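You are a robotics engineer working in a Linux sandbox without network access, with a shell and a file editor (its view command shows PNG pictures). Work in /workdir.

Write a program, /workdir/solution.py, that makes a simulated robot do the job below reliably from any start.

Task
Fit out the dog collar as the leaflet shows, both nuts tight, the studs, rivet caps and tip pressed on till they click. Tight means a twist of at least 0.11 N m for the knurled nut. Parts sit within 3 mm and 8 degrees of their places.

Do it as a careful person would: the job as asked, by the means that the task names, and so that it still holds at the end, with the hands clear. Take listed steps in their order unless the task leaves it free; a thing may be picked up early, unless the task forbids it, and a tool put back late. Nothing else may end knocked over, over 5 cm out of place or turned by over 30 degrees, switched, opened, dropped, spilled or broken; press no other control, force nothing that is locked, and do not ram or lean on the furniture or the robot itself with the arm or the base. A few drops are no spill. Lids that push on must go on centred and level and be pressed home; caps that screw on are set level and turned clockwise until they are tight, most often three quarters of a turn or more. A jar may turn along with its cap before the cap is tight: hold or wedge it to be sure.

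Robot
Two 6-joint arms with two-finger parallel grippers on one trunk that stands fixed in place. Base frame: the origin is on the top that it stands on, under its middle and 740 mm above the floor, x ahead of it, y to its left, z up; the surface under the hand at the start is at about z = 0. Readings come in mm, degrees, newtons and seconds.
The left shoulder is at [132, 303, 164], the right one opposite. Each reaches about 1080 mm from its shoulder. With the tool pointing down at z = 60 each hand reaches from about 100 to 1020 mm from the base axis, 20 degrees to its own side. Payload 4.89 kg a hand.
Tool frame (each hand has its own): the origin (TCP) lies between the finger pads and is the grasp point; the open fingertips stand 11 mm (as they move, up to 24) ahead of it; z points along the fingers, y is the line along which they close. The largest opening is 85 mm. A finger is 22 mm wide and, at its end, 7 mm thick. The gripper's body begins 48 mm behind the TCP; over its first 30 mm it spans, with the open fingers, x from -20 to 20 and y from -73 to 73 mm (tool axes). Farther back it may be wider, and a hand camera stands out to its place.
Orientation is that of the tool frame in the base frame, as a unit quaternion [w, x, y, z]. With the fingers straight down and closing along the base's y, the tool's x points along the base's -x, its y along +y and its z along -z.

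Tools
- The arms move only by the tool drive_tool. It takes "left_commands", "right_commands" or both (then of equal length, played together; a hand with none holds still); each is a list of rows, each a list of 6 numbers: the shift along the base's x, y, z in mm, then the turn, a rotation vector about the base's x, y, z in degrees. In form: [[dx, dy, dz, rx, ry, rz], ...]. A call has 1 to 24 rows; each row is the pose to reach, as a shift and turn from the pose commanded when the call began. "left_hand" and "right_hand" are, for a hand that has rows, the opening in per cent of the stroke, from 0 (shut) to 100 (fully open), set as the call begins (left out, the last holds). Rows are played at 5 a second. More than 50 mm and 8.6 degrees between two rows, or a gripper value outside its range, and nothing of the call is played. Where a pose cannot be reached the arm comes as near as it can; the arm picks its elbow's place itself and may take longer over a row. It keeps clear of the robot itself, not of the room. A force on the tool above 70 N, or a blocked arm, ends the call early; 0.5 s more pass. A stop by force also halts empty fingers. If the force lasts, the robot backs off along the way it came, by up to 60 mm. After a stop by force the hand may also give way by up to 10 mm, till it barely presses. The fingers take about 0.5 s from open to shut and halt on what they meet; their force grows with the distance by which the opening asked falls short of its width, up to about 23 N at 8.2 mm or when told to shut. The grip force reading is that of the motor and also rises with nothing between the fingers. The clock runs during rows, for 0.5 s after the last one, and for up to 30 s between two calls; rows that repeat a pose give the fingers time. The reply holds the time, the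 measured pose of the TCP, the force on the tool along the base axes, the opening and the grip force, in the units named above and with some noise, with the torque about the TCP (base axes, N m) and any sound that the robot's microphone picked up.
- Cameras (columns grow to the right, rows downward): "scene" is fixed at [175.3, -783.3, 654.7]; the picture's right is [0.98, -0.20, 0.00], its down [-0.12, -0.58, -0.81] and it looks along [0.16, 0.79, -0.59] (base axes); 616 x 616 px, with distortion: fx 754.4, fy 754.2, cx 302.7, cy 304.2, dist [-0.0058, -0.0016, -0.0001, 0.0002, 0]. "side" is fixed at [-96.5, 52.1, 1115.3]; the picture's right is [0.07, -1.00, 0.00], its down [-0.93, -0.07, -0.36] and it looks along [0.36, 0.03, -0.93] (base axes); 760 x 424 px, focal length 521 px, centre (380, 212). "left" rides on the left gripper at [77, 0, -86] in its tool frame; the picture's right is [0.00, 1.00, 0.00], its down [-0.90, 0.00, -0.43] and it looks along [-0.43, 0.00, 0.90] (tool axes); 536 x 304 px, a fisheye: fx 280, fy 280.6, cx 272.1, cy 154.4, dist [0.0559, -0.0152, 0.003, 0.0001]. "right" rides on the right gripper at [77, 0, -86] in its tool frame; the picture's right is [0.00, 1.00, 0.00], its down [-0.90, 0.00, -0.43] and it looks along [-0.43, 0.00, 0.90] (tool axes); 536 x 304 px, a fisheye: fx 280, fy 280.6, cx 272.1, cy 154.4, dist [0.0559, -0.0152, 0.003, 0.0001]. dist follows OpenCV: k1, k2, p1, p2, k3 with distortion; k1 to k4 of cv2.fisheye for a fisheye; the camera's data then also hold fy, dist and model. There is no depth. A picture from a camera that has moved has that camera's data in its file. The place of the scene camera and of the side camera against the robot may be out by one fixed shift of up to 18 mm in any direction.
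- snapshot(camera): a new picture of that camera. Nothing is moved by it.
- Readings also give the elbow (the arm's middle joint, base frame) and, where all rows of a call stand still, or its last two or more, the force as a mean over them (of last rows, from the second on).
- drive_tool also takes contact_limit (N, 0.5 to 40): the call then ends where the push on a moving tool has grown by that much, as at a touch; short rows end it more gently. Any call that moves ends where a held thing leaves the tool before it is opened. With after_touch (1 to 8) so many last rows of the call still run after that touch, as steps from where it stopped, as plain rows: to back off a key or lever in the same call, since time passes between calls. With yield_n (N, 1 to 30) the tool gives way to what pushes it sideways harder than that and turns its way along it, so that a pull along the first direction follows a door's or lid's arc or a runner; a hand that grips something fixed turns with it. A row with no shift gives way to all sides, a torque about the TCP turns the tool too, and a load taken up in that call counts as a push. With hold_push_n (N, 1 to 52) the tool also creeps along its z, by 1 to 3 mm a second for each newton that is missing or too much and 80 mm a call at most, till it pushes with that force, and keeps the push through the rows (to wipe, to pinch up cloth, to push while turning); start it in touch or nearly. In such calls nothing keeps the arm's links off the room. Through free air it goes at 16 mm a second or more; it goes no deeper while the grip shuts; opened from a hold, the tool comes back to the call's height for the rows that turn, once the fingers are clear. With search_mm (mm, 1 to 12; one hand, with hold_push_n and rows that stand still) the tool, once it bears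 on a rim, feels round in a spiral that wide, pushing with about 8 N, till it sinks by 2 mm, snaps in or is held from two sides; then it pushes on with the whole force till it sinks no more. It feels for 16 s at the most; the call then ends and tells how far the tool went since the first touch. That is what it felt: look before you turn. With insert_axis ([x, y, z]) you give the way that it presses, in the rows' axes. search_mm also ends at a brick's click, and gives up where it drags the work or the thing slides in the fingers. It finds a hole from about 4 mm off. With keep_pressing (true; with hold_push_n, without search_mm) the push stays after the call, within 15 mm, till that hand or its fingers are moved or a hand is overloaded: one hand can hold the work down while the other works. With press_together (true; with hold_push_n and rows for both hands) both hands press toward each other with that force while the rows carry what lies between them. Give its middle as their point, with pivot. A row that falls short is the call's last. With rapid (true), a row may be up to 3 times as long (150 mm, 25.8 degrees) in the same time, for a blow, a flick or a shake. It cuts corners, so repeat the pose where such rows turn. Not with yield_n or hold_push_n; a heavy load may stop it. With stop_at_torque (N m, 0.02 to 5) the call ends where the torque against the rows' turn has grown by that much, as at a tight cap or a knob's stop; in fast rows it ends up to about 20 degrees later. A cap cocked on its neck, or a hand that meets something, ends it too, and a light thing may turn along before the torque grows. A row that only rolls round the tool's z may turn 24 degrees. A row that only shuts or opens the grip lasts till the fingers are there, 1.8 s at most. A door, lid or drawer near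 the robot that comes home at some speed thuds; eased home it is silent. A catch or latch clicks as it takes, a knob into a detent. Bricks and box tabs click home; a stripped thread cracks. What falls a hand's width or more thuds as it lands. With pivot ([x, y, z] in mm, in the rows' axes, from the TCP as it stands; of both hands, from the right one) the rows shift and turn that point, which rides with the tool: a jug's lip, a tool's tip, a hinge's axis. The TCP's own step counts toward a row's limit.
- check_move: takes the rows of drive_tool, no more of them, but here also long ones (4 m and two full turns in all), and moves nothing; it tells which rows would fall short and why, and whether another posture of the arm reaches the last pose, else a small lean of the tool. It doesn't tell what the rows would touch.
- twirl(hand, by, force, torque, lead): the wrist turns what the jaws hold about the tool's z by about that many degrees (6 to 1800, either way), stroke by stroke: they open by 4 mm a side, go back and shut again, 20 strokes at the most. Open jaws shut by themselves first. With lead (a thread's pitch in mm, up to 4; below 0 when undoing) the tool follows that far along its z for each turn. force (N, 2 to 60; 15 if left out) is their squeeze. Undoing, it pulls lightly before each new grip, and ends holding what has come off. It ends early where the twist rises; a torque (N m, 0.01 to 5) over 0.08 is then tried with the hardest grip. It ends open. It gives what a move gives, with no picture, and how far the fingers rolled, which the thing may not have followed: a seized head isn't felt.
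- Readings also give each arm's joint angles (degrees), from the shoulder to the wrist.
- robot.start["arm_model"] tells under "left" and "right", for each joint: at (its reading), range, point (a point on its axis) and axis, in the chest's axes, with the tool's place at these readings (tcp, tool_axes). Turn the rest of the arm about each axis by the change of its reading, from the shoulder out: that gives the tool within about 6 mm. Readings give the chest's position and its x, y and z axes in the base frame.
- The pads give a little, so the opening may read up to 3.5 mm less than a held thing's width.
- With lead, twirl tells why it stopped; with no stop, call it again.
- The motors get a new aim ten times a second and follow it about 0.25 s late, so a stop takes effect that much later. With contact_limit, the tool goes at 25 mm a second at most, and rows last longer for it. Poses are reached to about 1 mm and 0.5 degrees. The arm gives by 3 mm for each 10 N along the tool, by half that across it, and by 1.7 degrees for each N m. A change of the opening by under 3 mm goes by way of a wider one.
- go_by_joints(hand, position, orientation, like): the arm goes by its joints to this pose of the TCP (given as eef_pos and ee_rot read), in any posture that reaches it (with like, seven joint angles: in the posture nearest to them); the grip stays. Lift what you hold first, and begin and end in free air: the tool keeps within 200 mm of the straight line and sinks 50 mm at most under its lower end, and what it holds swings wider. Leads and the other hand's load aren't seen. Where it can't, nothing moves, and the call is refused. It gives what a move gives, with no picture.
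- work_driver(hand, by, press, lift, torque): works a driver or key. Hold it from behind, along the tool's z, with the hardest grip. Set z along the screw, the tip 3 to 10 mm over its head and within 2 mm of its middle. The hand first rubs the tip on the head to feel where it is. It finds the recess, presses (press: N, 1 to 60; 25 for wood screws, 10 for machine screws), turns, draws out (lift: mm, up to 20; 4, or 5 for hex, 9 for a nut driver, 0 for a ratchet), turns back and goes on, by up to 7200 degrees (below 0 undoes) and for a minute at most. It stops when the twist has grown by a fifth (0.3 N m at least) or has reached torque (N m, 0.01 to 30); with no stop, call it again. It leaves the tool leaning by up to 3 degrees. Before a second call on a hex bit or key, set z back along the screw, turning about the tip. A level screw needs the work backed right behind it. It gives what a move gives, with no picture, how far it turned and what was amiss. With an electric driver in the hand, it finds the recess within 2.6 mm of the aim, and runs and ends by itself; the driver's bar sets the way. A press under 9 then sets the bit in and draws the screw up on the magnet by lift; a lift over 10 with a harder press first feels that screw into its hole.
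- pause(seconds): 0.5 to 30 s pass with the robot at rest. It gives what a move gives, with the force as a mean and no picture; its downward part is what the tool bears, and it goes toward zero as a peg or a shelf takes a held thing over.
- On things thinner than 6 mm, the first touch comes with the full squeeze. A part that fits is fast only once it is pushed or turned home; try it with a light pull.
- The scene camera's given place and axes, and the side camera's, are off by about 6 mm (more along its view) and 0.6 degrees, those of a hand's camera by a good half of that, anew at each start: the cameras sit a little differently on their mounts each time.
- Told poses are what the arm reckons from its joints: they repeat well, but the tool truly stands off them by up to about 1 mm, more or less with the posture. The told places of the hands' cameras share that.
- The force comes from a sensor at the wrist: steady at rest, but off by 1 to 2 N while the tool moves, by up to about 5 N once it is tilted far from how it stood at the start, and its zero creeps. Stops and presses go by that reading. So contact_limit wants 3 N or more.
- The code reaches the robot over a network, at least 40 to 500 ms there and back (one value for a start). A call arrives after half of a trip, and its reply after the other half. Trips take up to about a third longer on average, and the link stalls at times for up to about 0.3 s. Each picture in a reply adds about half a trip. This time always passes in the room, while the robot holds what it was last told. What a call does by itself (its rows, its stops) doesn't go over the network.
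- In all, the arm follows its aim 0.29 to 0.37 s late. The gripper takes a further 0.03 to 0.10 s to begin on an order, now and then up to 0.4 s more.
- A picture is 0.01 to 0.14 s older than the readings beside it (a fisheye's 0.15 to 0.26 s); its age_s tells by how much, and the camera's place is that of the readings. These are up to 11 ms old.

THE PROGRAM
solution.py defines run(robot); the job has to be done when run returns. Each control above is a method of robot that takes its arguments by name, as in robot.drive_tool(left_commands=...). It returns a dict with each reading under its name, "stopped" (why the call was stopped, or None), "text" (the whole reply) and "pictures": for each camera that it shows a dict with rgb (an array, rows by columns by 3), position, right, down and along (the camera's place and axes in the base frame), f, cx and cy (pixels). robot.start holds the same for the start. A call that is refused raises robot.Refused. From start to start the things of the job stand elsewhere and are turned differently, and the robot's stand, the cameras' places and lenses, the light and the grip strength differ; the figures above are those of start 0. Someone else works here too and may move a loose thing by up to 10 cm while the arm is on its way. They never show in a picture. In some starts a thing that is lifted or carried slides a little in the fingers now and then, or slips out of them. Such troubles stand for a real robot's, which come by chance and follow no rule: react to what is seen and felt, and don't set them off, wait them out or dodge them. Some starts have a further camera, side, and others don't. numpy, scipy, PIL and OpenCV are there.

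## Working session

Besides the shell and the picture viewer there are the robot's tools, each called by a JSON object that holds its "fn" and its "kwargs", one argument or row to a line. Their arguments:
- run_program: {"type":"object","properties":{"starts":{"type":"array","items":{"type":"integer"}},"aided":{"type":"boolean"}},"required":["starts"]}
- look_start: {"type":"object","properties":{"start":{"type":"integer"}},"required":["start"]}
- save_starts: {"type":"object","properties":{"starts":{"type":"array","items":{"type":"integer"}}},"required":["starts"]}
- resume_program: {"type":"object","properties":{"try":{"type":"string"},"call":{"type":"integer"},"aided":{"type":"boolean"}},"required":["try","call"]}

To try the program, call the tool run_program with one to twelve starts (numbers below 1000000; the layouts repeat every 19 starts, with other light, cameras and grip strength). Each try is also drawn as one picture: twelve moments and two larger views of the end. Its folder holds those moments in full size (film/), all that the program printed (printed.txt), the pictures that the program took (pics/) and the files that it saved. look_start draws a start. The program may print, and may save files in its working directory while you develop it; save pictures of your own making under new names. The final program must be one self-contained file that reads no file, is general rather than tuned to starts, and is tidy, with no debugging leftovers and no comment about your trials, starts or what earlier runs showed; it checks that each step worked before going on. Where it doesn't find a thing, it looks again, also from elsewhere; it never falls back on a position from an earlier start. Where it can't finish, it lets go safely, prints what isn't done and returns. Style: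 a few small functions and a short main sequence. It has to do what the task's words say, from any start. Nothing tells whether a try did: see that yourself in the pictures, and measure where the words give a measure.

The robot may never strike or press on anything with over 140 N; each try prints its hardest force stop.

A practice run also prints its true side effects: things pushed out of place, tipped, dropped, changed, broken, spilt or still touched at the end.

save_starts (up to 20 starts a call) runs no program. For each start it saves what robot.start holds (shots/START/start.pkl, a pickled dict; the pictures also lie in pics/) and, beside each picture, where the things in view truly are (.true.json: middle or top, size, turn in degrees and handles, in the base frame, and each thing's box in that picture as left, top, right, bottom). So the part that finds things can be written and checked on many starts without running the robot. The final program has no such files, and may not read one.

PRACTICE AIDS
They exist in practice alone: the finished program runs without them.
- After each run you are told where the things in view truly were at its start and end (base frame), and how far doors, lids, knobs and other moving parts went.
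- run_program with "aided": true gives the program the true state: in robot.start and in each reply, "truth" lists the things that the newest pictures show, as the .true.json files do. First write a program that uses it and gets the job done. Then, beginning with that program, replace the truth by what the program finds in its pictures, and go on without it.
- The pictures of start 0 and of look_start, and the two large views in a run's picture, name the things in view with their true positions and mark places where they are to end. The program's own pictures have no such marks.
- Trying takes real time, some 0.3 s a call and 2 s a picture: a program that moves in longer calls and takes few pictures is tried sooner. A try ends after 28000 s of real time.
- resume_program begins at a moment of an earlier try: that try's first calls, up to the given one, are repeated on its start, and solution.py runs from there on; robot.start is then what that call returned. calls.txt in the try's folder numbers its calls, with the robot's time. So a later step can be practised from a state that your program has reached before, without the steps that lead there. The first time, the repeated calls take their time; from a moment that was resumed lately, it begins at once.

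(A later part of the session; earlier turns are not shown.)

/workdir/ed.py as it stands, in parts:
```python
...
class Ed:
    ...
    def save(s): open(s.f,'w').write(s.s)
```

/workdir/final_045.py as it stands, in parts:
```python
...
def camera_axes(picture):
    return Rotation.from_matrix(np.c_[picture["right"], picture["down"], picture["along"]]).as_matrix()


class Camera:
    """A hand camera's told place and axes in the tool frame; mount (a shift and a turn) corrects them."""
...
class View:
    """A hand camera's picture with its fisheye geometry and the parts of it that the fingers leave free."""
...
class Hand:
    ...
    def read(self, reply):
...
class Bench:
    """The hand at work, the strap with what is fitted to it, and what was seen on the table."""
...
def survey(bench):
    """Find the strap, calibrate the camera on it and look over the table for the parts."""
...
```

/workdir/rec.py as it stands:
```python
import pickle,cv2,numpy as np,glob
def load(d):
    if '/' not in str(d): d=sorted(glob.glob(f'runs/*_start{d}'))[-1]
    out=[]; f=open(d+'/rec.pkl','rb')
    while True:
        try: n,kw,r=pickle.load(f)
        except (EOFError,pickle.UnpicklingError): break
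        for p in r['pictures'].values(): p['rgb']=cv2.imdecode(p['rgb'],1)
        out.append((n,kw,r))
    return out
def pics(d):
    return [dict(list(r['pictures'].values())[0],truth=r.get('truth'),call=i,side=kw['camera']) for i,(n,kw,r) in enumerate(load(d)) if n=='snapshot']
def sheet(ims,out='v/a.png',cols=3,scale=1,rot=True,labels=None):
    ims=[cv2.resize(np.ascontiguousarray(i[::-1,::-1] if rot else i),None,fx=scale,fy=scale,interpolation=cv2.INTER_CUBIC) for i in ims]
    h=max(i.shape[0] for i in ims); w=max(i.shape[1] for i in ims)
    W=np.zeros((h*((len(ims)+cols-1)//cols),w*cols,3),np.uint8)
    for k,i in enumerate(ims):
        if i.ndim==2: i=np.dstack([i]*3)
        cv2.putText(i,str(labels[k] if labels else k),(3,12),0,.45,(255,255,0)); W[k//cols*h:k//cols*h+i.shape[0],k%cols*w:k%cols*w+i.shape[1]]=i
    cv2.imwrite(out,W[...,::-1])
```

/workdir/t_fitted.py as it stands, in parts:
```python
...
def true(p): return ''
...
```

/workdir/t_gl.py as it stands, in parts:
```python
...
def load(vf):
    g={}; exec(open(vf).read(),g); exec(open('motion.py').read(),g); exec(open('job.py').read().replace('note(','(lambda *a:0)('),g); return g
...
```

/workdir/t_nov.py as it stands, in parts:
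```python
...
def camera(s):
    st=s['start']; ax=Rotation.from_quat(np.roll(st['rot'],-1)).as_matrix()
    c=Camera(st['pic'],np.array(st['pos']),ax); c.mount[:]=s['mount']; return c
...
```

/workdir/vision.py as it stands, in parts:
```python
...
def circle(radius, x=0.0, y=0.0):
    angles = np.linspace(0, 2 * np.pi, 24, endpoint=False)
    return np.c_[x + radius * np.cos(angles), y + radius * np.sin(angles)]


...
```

View /workdir/v/retries.png

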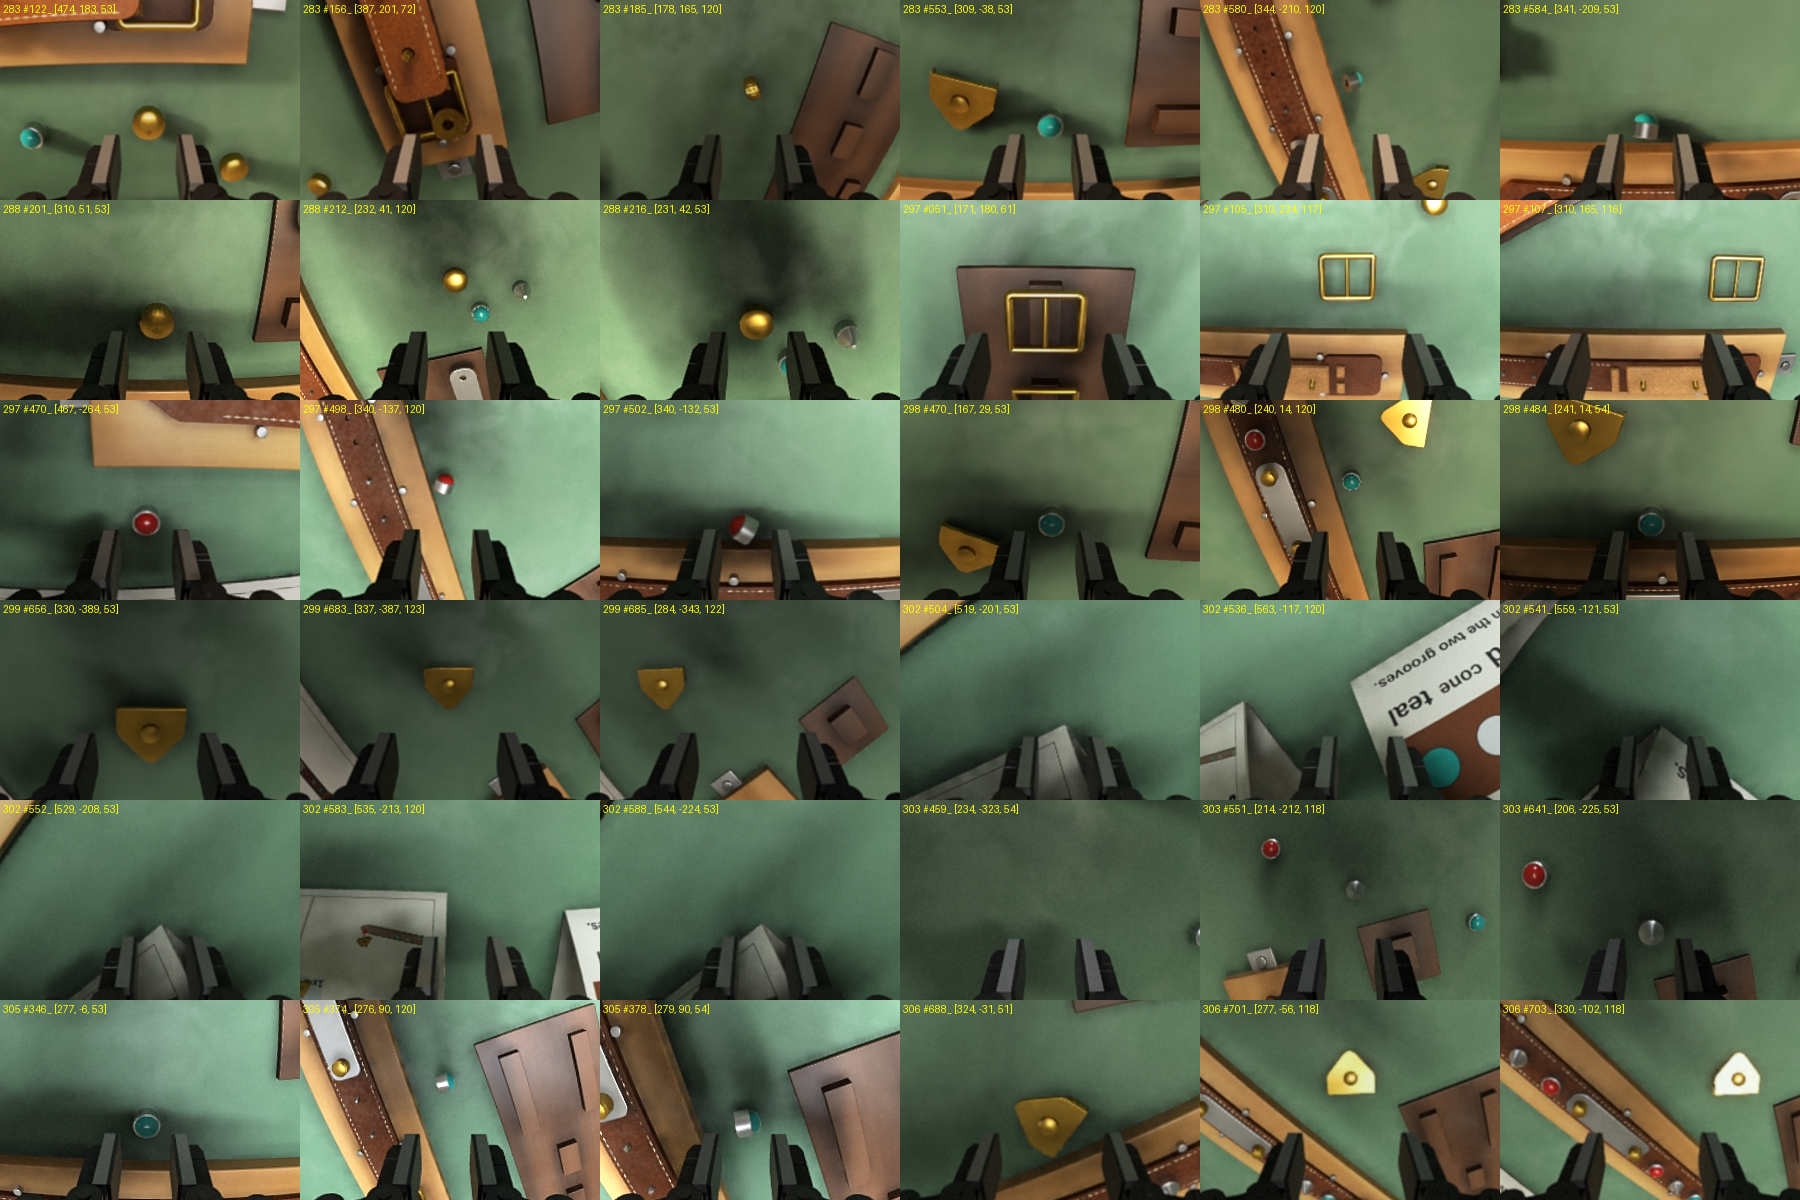

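```bash
cd /workdir && cat > trace302.py <<'E'
import glob,json,sys
import numpy as np
from PIL import Image, ImageDraw
C=np.array([[0,1,0],[-.9,0,-.43],[-.43,0,.9]]).T
def tcp(f):
    j=json.load(open(f)); A=np.c_[j['right'],j['down'],j['along']]
    return np.array(j['position'])-A@np.linalg.inv(C)@np.array([77,0,-86])
d,a,b=sys.argv[1],int(sys.argv[2]),int(sys.argv[3])
fs=[f for f in sorted(glob.glob(f'runs/{d}/pics/*_right.json')) if a<=int(f.split('/')[-1].split('_')[0])<=b]
print(' '.join(f"{f.split('/')[-1][:3]}:{tcp(f).round().astype(int).tolist()}".replace(' ','') for f in fs))
W,H=268,152
im=Image.new('RGB',(W*7,H*((len(fs)+6)//7)))
for k,f in enumerate(fs):
    p=Image.open(f[:-4]+'png').convert('RGB').resize((W,H))
    ImageDraw.Draw(p).text((3,3),f"{f.split('/')[-1][:3]} {tcp(f).round().astype(int).tolist()}",fill=(255,255,0))
    im.paste(p,(W*(k%7),H*(k//7)))
im.save('v/trace.png')
E
python3 trace302.py 046_start302 380 680; cat t_fitted.py | head -40; ls runs/046_start302/pics | wc -l
```

```text
380:[396,45,90] 384:[155,86,120] 388:[152,85,53] 390:[321,100,249] 392:[320,-110,249] 394:[320,300,248] 397:[391,100,249] 399:[391,330,249] 401:[390,-150,249] 403:[330,-310,249] 405:[391,-400,249] 407:[331,-520,249] 411:[250,92,133] 415:[251,29,132] 420:[223,-206,120] 424:[222,-206,53] 429:[396,13,67] 435:[395,13,92] 439:[298,-263,120] 444:[298,-263,53] 449:[396,-18,67] 455:[395,-19,92] 459:[136,-56,120] 463:[135,-57,53] 469:[397,-141,67] 475:[396,-140,92] 480:[513,-194,120] 485:[510,-189,52] 499:[516,-194,120] 504:[519,-201,53] 514:[391,-150,249] 516:[391,-400,248] 518:[391,100,249] 520:[321,-109,249] 522:[331,-310,249] 525:[321,100,249] 527:[331,-520,248] 529:[391,330,248] 531:[322,300,249] 536:[563,-117,120] 541:[559,-121,53] 547:[527,-204,120] 552:[529,-208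,53] 561:[391,-150,249] 563:[391,-401,249] 565:[391,99,249] 567:[320,-110,248] 569:[331,-310,248] 571:[320,100,249] 573:[331,-520,248] 576:[391,330,249] 578:[321,300,249] 583:[535,-213,120] 588:[544,-224,53] 592:[294,223,120] 596:[305,95,133] 600:[318,94,66] 605:[155,84,120] 609:[154,86,53] 614:[396,-173,67] 621:[395,-173,90] 626:[483,114,120] 631:[483,112,53] 637:[396,-205,67] 644:[396,-205,91] 648:[311,-91,117] 652:[298,-88,52] 657:[396,-295,63] 665:[395,-294,87]
import sys,re,ast
from rec import load,sheet
exec(open('vision.py').read()); exec(open('motion.py').read()); exec(open('job.py').read())
np.set_printoptions(precision=2,suppress=True,linewidth=170)
def note(*a): pass
def true(p): return ''
class H: pass
def setup(d):
    V=[]; w=85; L=open(d+'/log.txt').read().split('\n')
    for name,kw,r in load(d):
        if name=='start': cam=Camera(r['pictures']['right'],np.array(r['right_eef_pos']),Rotation.from_quat(np.roll(r['right_ee_rot'],-1)).as_matrix())
        if 'right_width' in r: w=r['right_width']
        if name=='snapshot': V.append((r['pictures']['right'],w))
    a,b=re.findall(r'\[.*?\]',[l for l in L if l.startswith('CALIB')][-1]); cam.mount[:]=ast.literal_eval(b)
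    bench=Bench(H()); bench.strap=np.array(ast.literal_eval(a)); mk=lambda i:View(V[i][0],cam,V[i][1])
    refs=[mk(i) for i in range(1,10)]; bench.bare=sum(map(bare_table,refs))
    return bench,mk,refs,L
if __name__=='__main__':
  for d in sys.argv[1:]:
    bench,mk,refs,L=setup(d); cur=None; n=0; done=set()
    for i,l in enumerate(L):
        if l.startswith('====='): cur=[k for k,s in enumerate(STEPS) if s[1]==int(l.split()[-1])][0]
        m=re.match(r'  #(\d+) picture (\d+)',l)
        if m and L[i+1].startswith('AGAIN') and cur>2 and n<6:
            v=mk(int(m[2])); ref=min(refs,key=lambda r:np.linalg.norm(r.eye-v.eye))
            if apart(v.focus,bench.spot(-200,0))>260: continue
            n+=1
            for kind in (NUT,CAP,CONE,RED):
                v=mk(int(m[2])); bench.leads=[]
                for k,u,z in STEPS[:cur]:
                    if k in lookalikes(kind):
                        for so in k.solids: v.hide(place(so,bench.spot(u,z)))
                note_changes(bench,kind,v,ref)
                on=[l for l in sorted(bench.leads,key=lambda l:-l.score) if abs(bench.along(l.pose)[1])<32 and abs(bench.along(l.pose)[0])<280]
                print(d[-3:],STEPS[cur][0].name,m[2],kind.name[:4],' '.join(f"{l.score:.2f}{bench.along(l.pose).round().astype(int).tolist()}".replace(' ','') for l in on[:4]))
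260
```

View /workdir/v/trace.png

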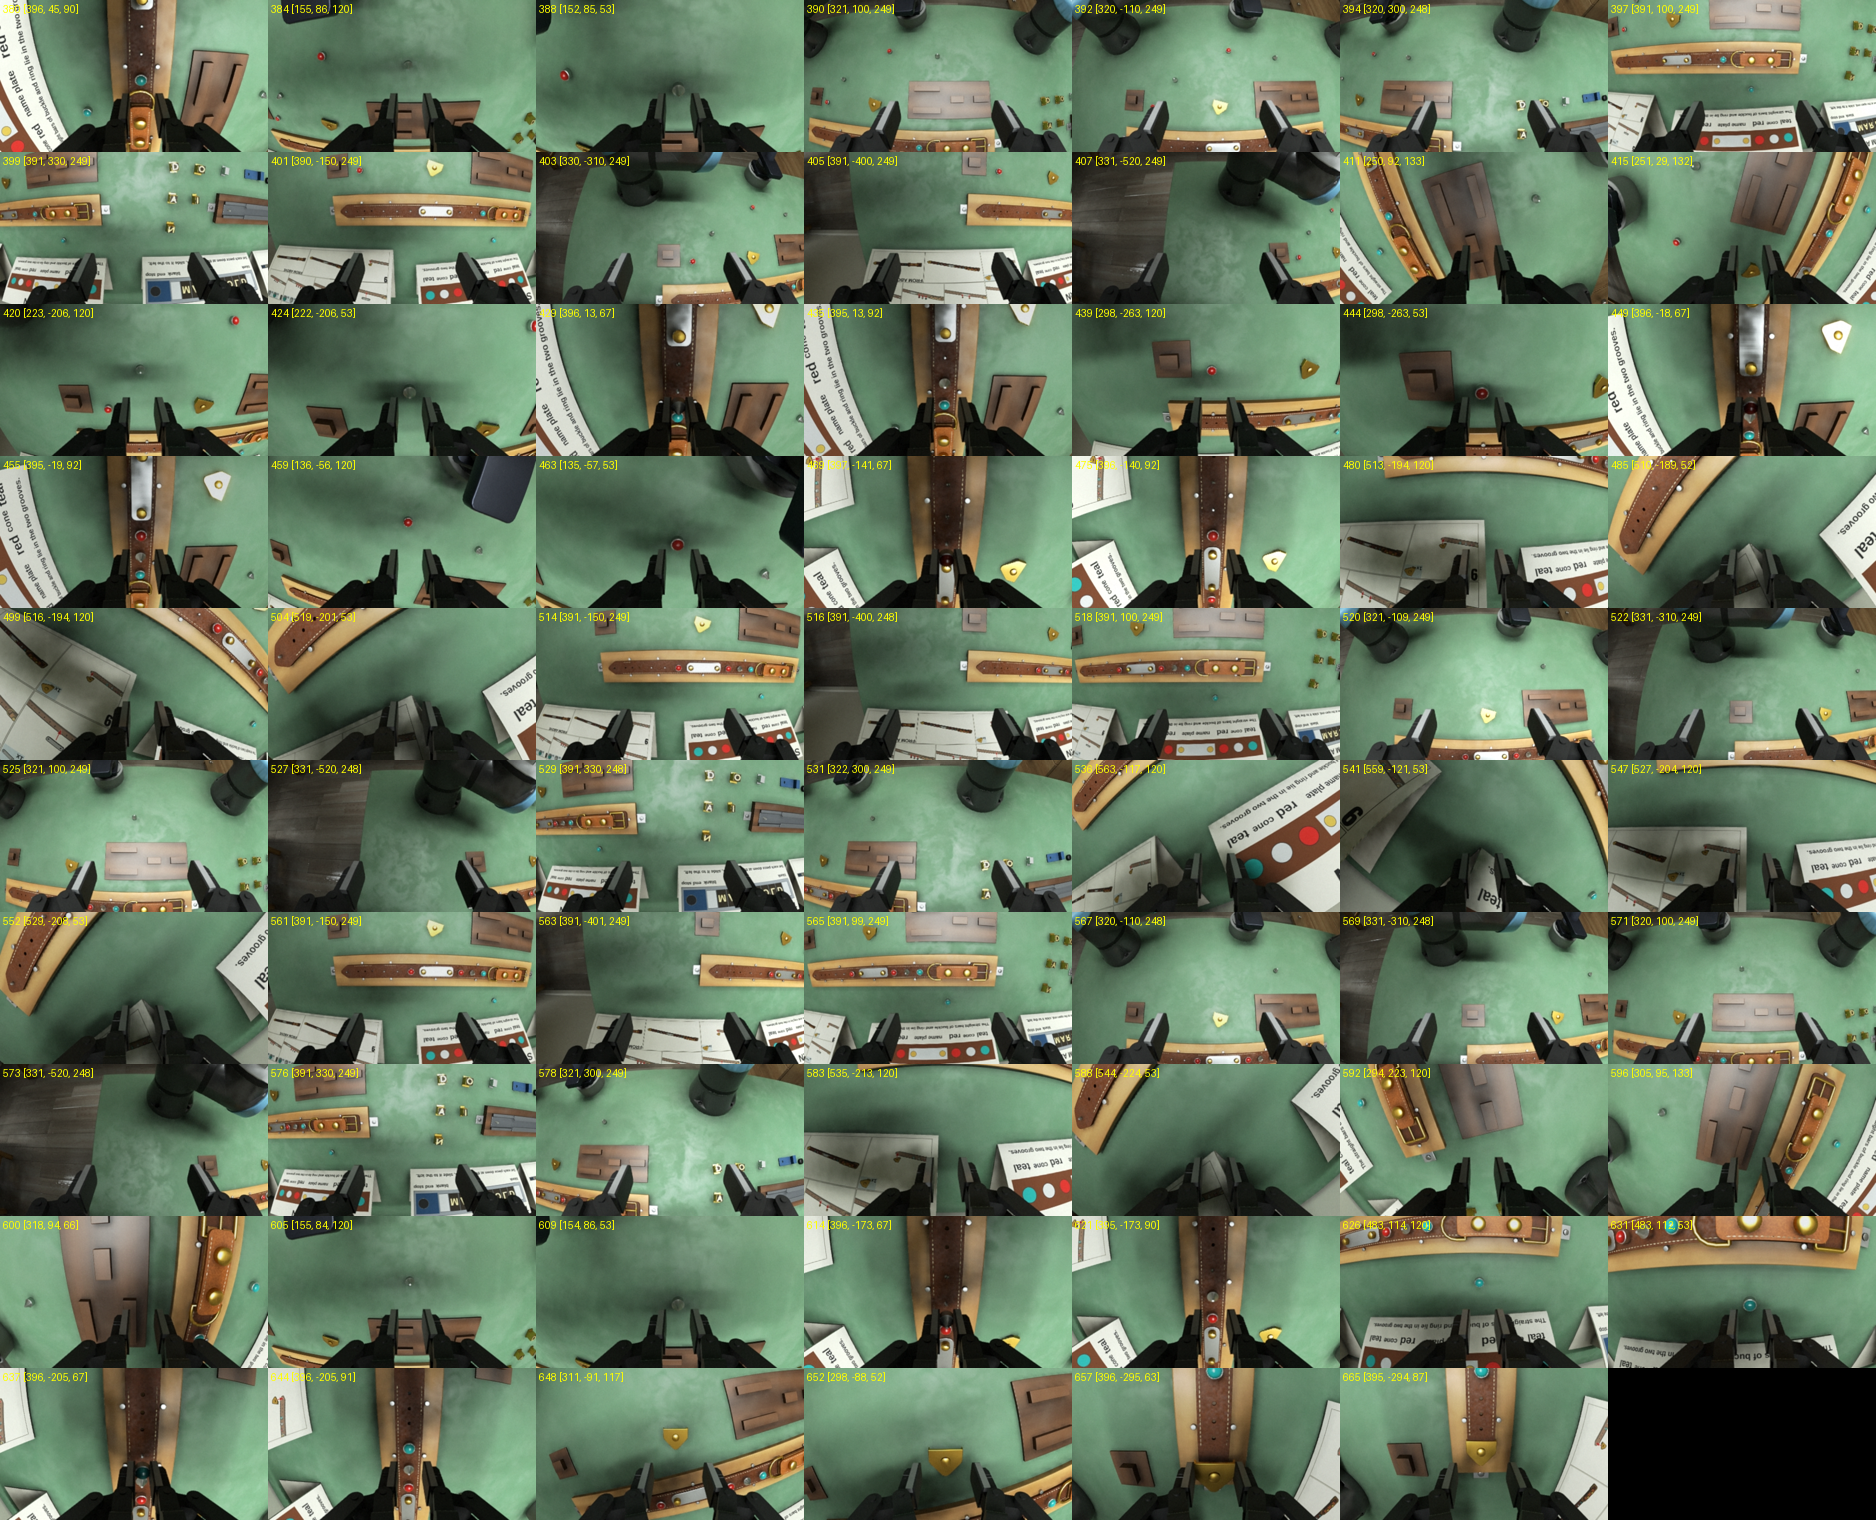

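```bash
cd /workdir && ls shots | tr '\n' ' '; ls shots/3 shots/3/* | head -20; cat > t_cards.py <<'E'
import sys,glob,json,pickle
from PIL import Image
exec(open('final_045.py').read())
np.set_printoptions(precision=2,suppress=True,linewidth=170)
def pic(f):
    j=json.load(open(f)); j['rgb']=np.array(Image.open(f[:-4]+'png').convert('RGB')); j['position']=np.array(j['position']); return j
class H: pass
def replay(d):
    fs=sorted(glob.glob(d+'/pics/*_right.json'),key=lambda f:int(f.split('/')[-1].split('_')[0]))
    p0=pic(fs[0]); A=camera_axes(p0); T=np.diag([-1.,1,-1])
    cam=Camera(p0,p0['position']-T@np.array([77,0,-86.]),T)
    h=H(); h.camera=cam; h.slips=[]; b=Bench(h); it=iter(fs[1:])
    b.look_from=lambda *a:View(pic(next(it)),cam,85)
    survey(b); return b
if __name__=='__main__':
    for d in sys.argv[1:]:
        b=replay(d)
        pickle.dump((b.strap,b.bare,[(l.score,l.kind.name,l.pose) for l in b.leads],b.hand.camera.mount),open(f'/tmp/sv_{d.split("start")[1]}.pkl','wb'))
E
(python3 t_cards.py runs/045_start* &  python3 t_cards.py runs/046_start*; wait) 2>&1 | tail; ls /tmp/sv_* | wc -l
```

```text
0 1 10 11 12 13 14 15 16 17 18 19 2 3 38 4 5 57 6 7 8 9 shots/3/start.pkl

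shots/3:
pics
start.pkl

shots/3/pics:
000_left.json
000_left.png
000_left.true.json
000_right.json
000_right.png
000_right.true.json
000_scene.json
000_scene.png
000_scene.true.json
000_side.json
000_side.png
000_side.true.json
24
```

```bash
cd /workdir && (python3 t_cards.py $(ls -d runs/039_start* runs/032_start*) &  python3 t_cards.py runs/043_start*; wait) 2>&1 | tail -3; ls /tmp/sv_* | wc -l; cat > t_cards2.py <<'E'
import glob,json,pickle,cv2,numpy as np
from PIL import Image
PLAN = np.dstack(np.meshgrid(np.arange(0.0, 640, 2), np.arange(-640.0, 640, 2), 3.0))
def truth(l):
    T={}
    for f in glob.glob(f'shots/{l}/pics/*.true.json'):
        j=json.load(open(f)); j=j if isinstance(j,list) else j.get('things') or list(j.values())[0]
        for t in j:
            if any(k in t['name'] for k in('stud','nut','cap','tip')): T[tuple(np.round(np.array(t['centre'][:2])/5))]=t
    return list(T.values())
real=[];junk=[];ims=[]
for f in sorted(glob.glob('/tmp/sv_*.pkl')):
    n=int(f[8:-4]); strap,bare,leads,_=pickle.load(open(f,'rb')); T=truth(n%19)
    m=np.uint8((bare<=0)&(PLAN[...,0]>strap[0]+50)); cards=cv2.morphologyEx(m,cv2.MORPH_OPEN,np.ones((21,21)))
    D=2*cv2.distanceTransform(1-cards,cv2.DIST_L2,5); dist=lambda p:float(D[int(round((p[1]+640)/2)),min(int(round(p[0]/2)),319)])
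    for t in T:
        if t['centre'][0]>strap[0]+50: real.append((round(dist(t['centre'])),n,t['name'][:5],[round(c) for c in t['centre'][:2]]))
    for s,k,p in leads:
        if p[0]>strap[0]+50 and min(np.hypot(*(np.array(t['centre'][:2])-p[:2])) for t in T)>12: junk.append((round(dist(p)),n,k[:5],round(float(s),2),p[:2].round().astype(int).tolist()))
    if 295<=n<=306: ims.append(np.dstack([cards*255,m*128,(bare>0)*60]).astype(np.uint8))
    if n==302: print([(round(float(s),2),p[:2].round().tolist()) for s,k,p in leads if k.startswith('cone')])
print(len(real),sorted(real)[:14]); print(len(junk),sorted(junk))
Image.fromarray(np.vstack([np.hstack(ims[:6]),np.hstack(ims[6:])])).save('v/cards.png')
E
python3 t_cards2.py
```

```text
60
[(0.4, [154.0, 87.0]), (0.34, [221.0, -206.0]), (0.23, [513.0, -193.0]), (0.21, [562.0, -116.0])]
201 [(30, 255, 'cone ', [405, 181]), (30, 274, 'cone ', [405, 181]), (32, 293, 'cone ', [405, 181]), (34, 247, 'stone', [461, 14]), (34, 264, 'knurl', [506, 239]), (34, 283, 'knurl', [506, 239]), (34, 302, 'knurl', [506, 239]), (35, 304, 'stone', [461, 14]), (36, 266, 'stone', [461, 14]), (36, 267, 'stone', [397, -81]), (36, 282, 'cone ', [521, 80]), (36, 301, 'cone ', [521, 80]), (37, 285, 'stone', [461, 14]), (38, 256, 'stone', [527, 45])]
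42 [(0, 248, 'strap', 0.3, [448, -126]), (0, 248, 'strap', 0.36, [448, -147]), (0, 255, 'cone ', 0.21, [373, -491]), (0, 255, 'cone ', 0.21, [413, -82]), (0, 255, 'cone ', 0.21, [438, 65]), (0, 255, 'cone ', 0.22, [434, 445]), (0, 256, 'cone ', 0.21, [564, 356]), (0, 260, 'cone ', 0.24, [470, 41]), (0, 265, 'cone ', 0.2, [460, 64]), (0, 265, 'cone ', 0.21, [426, -389]), (0, 265, 'cone ', 0.21, [427, 19]), (0, 270, 'cone ', 0.2, [597, -213]), (0, 271, 'cone ', 0.21, [454, 17]), (0, 276, 'cone ', 0.2, [568, -105]), (0, 279, 'cone ', 0.21, [438, -36]), (0, 279, 'cone ', 0.21, [469, 40]), (0, 281, 'cone ', 0.21, [574, 158]), (0, 284, 'cone ', 0.2, [498, 412]), (0, 284, 'cone ', 0.21, [459, 63]), (0, 284, 'cone ', 0.22, [429, 21]), (0, 288, 'cone ', 0.21, [465, -91]), (0, 288, 'cone ', 0.21, [552, 372]), (0, 290, 'cone ', 0.21, [441, 366]), (0, 291, 'cone ', 0.21, [578, -311]), (0, 293, 'cone ', 0.21, [435, 446]), (0, 293, 'cone ', 0.21, [438, 66]), (0, 294, 'cone ', 0.22, [562, 358]), (0, 295, 'cone ', 0.22, [530, -140]), (0, 296, 'cone ', 0.23, [579, -32]), (0, 298, 'cone ', 0.21, [470, 42]), (0, 300, 'cone ', 0.2, [591, -192]), (0, 302, 'cone ', 0.21, [562, -116]), (0, 302, 'cone ', 0.23, [513, -193]), (2, 270, 'cone ', 0.22, [542, 131]), (2, 303, 'cone ', 0.21, [458, 64]), (8, 286, 'strap', 0.32, [449, -148]), (24, 286, 'cone ', 0.31, [439, -71]), (48, 287, 'cone ', 0.23, [514, -21]), (62, 286, 'strap', 0.3, [524, -494]), (76, 286, 'strap', 0.34, [457, -474]), (91, 287, 'cone ', 0.22, [511, 230]), (134, 286, 'cone ', 0.25, [528, -416])]
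```

View /workdir/v/cards.png

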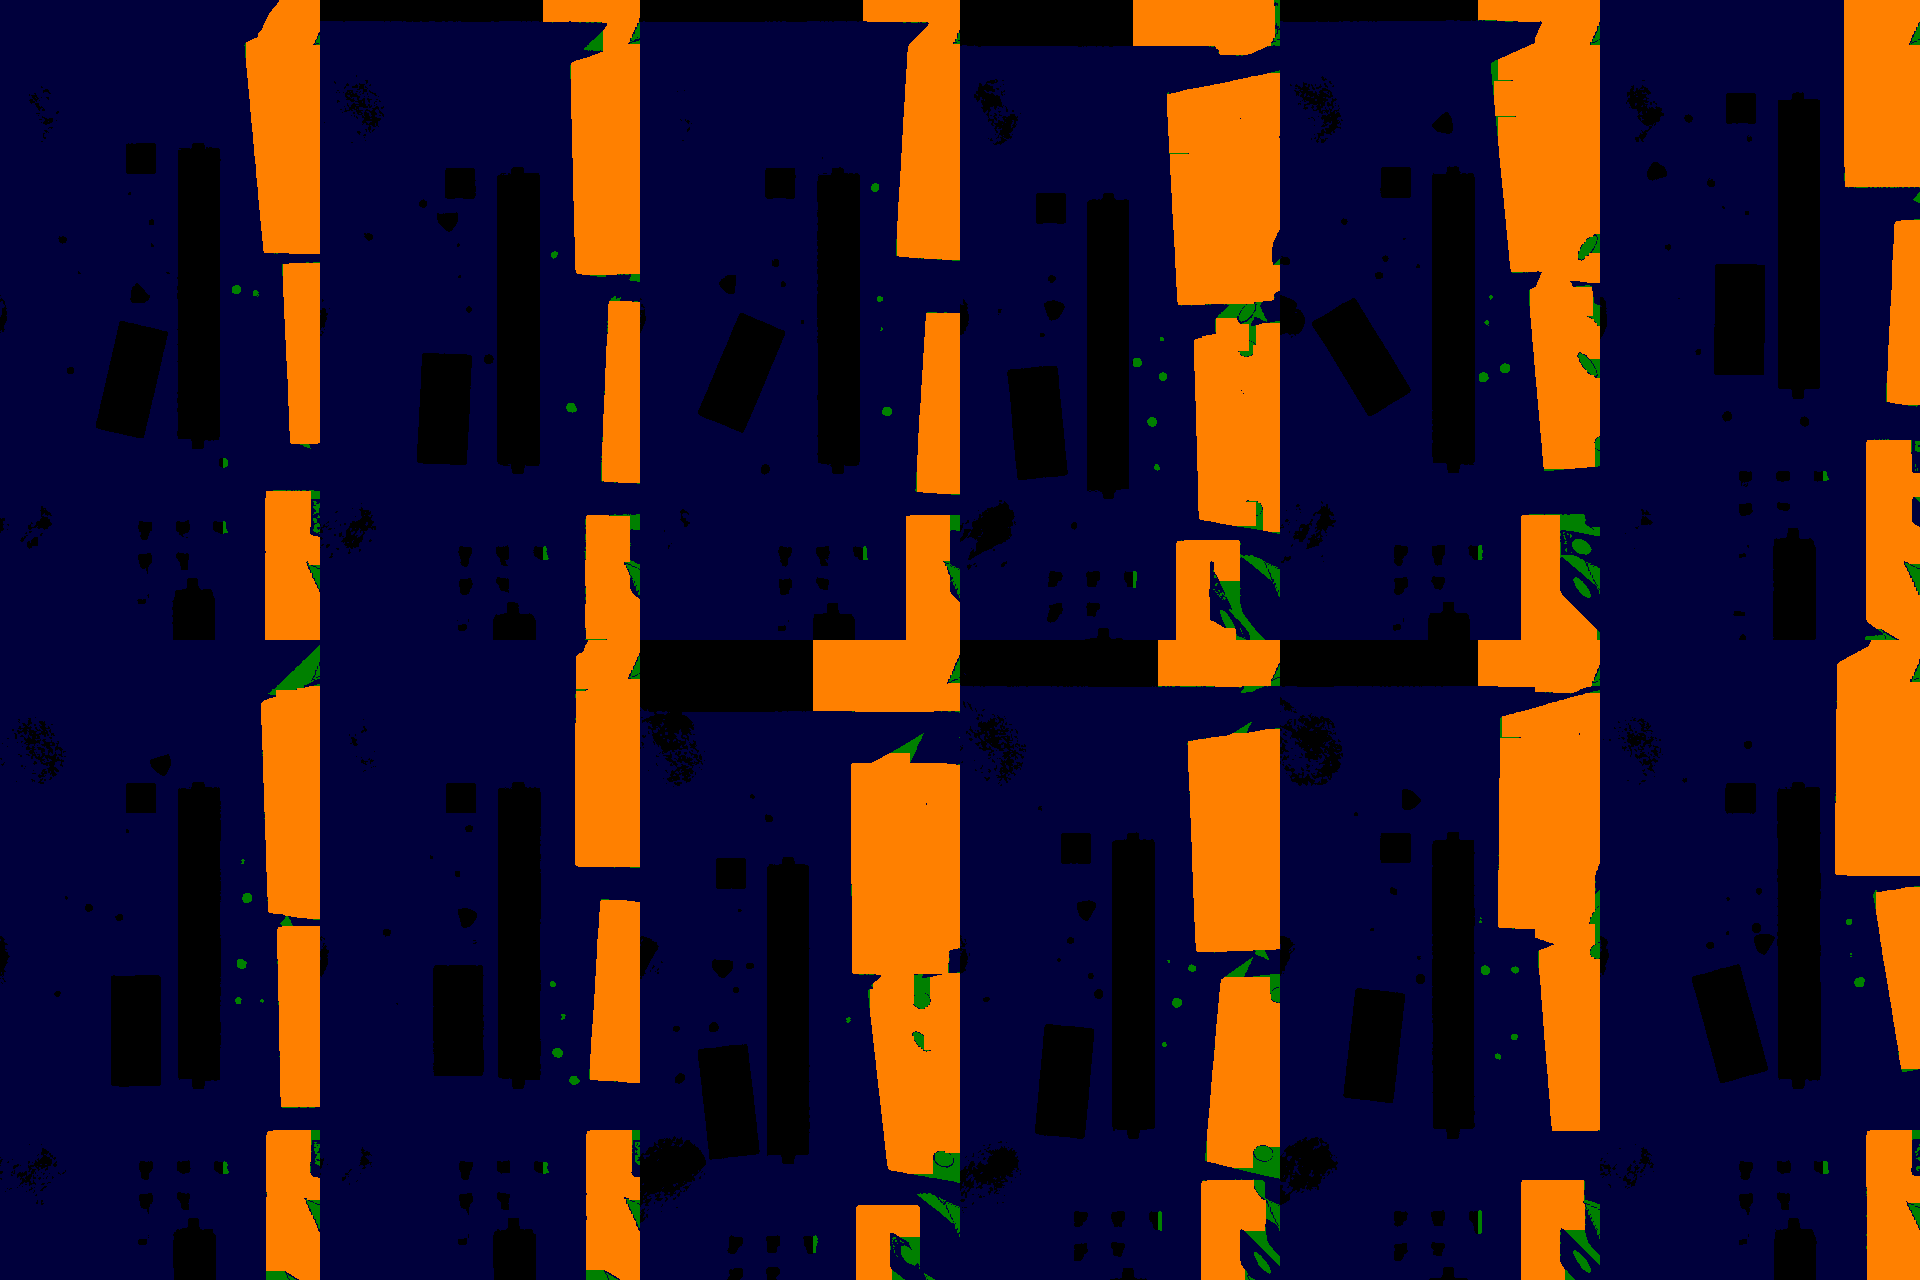

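```bash
cd /workdir && python3 - <<'E'
import pickle,cv2,numpy as np,glob
from PIL import Image
PLAN = np.dstack(np.meshgrid(np.arange(0.0, 640, 2), np.arange(-640.0, 640, 2), 3.0))
ims=[];ps=[]
for n in (286,287,248):
    strap,bare,leads,_=pickle.load(open(f'/tmp/sv_{n}.pkl','rb')); print(n,strap.round(1))
    m=np.uint8((bare<=0)&(PLAN[...,0]>strap[0]+50)); cards=cv2.morphologyEx(m,cv2.MORPH_OPEN,np.ones((21,21)))
    im=np.dstack([cards*255,m*128,(bare>0)*60]).astype(np.uint8)
    for s,k,p in leads: cv2.circle(im,(int(p[0]/2),int((p[1]+640)/2)),7,(255,255,255),1)
    ims.append(im)
    d=glob.glob(f'runs/0[34]*_start{n}')[0]
    fs=sorted(glob.glob(d+'/pics/*_right.png'))[1:]
    ps.append(np.vstack([np.array(Image.open(f).convert('RGB').resize((320,181))) for f in fs[2:5]]))
Image.fromarray(np.vstack([np.hstack(ims),np.hstack(ps)])).save('v/cards.png')
E
```

```text
286 [344.9  49.5   0.  -90.1   0. ]
287 [394.9 -51.2   0.  -90.1   0. ]
248 [344.1  50.5   0.  -89.9   0. ]
```

View /workdir/v/cards.png

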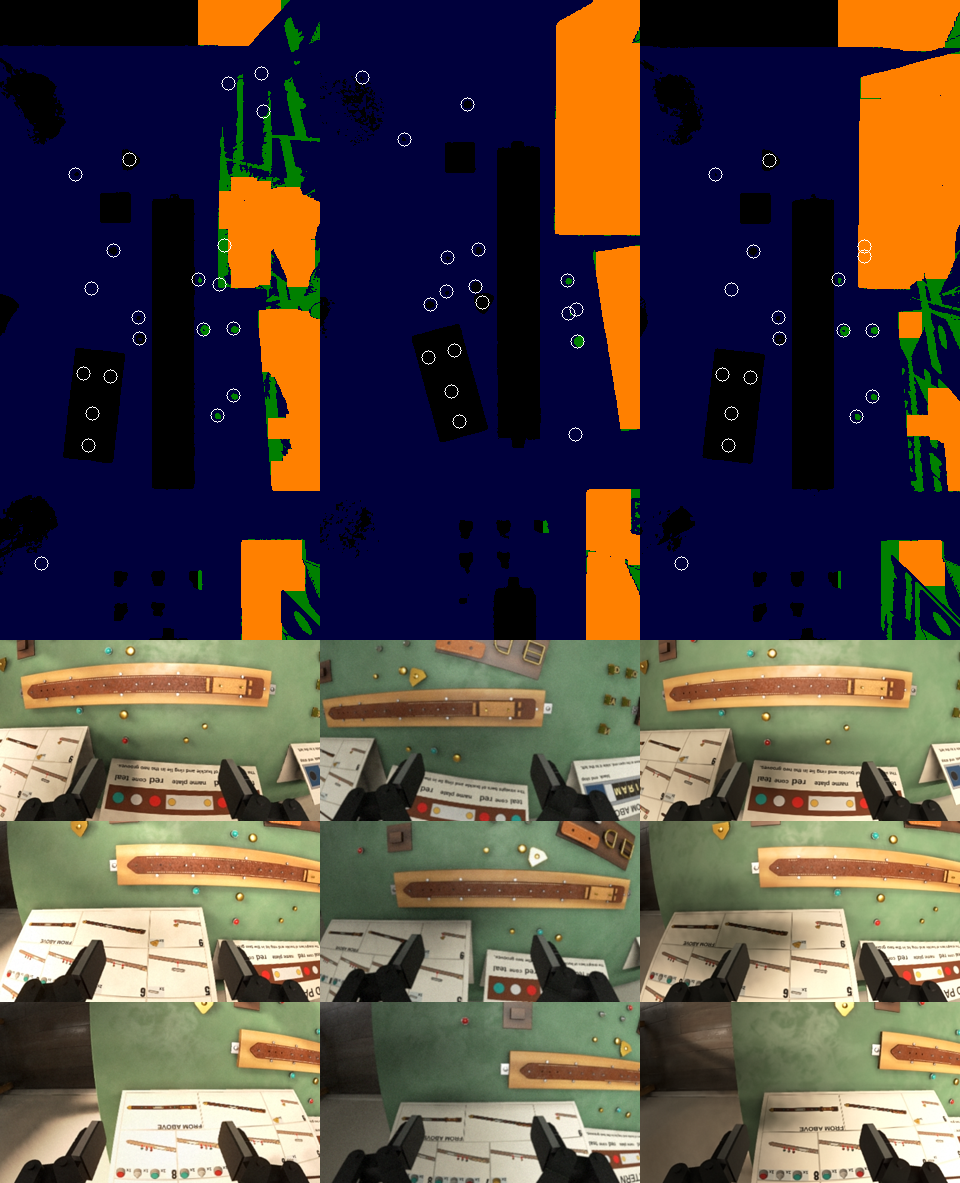

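```bash
cd /workdir && grep -n "def allowed" -A9 job.py; grep -n "def examine" -A18 job.py; grep -n "def approach" -A22 job.py; grep -n "examine(" *.py | grep -v "_v[0-9]\|^final\|^sol" | head
```

```text
192:def allowed(bench, pose, was_bare):
193-    """Whether a part of this job may be sought at this place: not on the robot, the other job or the leaflet."""
194-    (u, v, _), x, y = bench.along(pose), PLAN[..., 0], PLAN[..., 1]
195-    way = (x > bench.strap[0] + 50) & (x < pose[0] + 10) & (abs(y - pose[1]) < 40)
196-    behind_cards = v > 230 or np.sum(bench.bare[way] < 0) > 500
197-    on_robot = any(apart(pose, column) < radius for column, radius in COLUMNS.items())
198-    return not (behind_cards or on_robot) and (was_bare or -440 < u < 600)
199-
200-
201-def remember(bench, lead):
323:def examine(view, kind, rough):
324-    """The part's exact pose from close up; the pitch of a round part that has tumbled is its tilt."""
325-    if kind.period:
326-        pose, share = locate(view, kind, rough)
327-        found = share > (0.28 if kind.colour == "wire" else 0.36) and apart(rough, pose) < 6
328-    else:
329-        _, middle = max((sightings([view], [rough], 12, guise, rough[2], 1)[0] for guise in guises(kind)), key=lambda seen: seen[0])
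330-        score, share, pose = max(postures(view, kind, middle, (0, 90, 118, 140, 180)), key=lambda fit: fit[0])
331-        least, off = (0.5, 6) if pose[2] else (0.44, 6) if tumbled(pose) else (0.36, 2.5)
332-        is_other = tumbled(pose) and any(fit[0] > score for other in guises(kind)[1:] for fit in postures(view, other, middle, (0,)))
333-        found = share > least and apart(rough, pose) < off and not is_other
334-    note("LOCATE", kind.name, share, pose, true(pose))  # dev
335-    if not found:
336-        raise Mishap(f"no {kind.name} is there")
337-    return pose
338-
339-
340-def tip_side(view, rough):
341-    """The rough pose of the tip, or a tumbled one if it lies on the table upside down."""
468:def approach(bench, kind, guess):
469-    """Bring the open fingers over the part near the guess, looking twice; returns its pose and a grip for it."""
470-    hand = bench.hand
471-    hand.grip(kind.width + MARGIN)
472-    view = bench.unfitted(bench.look_from(backed(plan_grip(bench, kind, guess).pose(kind, guess), 95)))
473-    rough = (size_up if kind.period and bench.tries else recognise)(bench, view, kind, guess)
474-    grip = plan_grip(bench, kind, rough, view)
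475-    bench.go(backed(grip.pose(kind, rough), 95), grip.width + MARGIN)
476-    if hand.glide([backed(grip.pose(kind, rough), 28)], mm=5, contact_limit=8):
477-        raise Mishap("something is in the way")
478-    pose = tip_side(hand.look(), rough) if kind is TIP and bench.attempt else rough
479-    if not kind.period or bench.settled(kind, pose) and not grip.pinches:
480-        pose = examine(hand.look(), kind, rough)
481-    if tumbled(pose):
482-        grip = plan_grip(bench, kind, pose, view)
483-        bench.go(backed(grip.pose(kind, pose), 40), grip.width + MARGIN)
484-    return pose, grip
485-
486-
487-def find(bench, kind):
488-    """Try one place after another till the fingers stand over a part of this kind."""
489-    for bench.tries, guess in enumerate(islice(leads_for(bench, kind), 16), bench.attempt):
490-        try:  # dev
e1.py:58:def examine(view, kind, rough):
e5.py:44:    pose = examine(hand.look(), kind, rough)
e5.py:47:        pose = examine(hand.look(), kind, rough)
job.py:323:def examine(view, kind, rough):
job.py:480:        pose = examine(hand.look(), kind, rough)
t8.py:7:    try: p=examine(v,k,np.r_[s['centre'][:2],max(0,s['foot'][0])*(s['tilt']<5),0,0.]); return name,s['kind'],s['tilt'],p[4],apart(p,s['centre'])
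```

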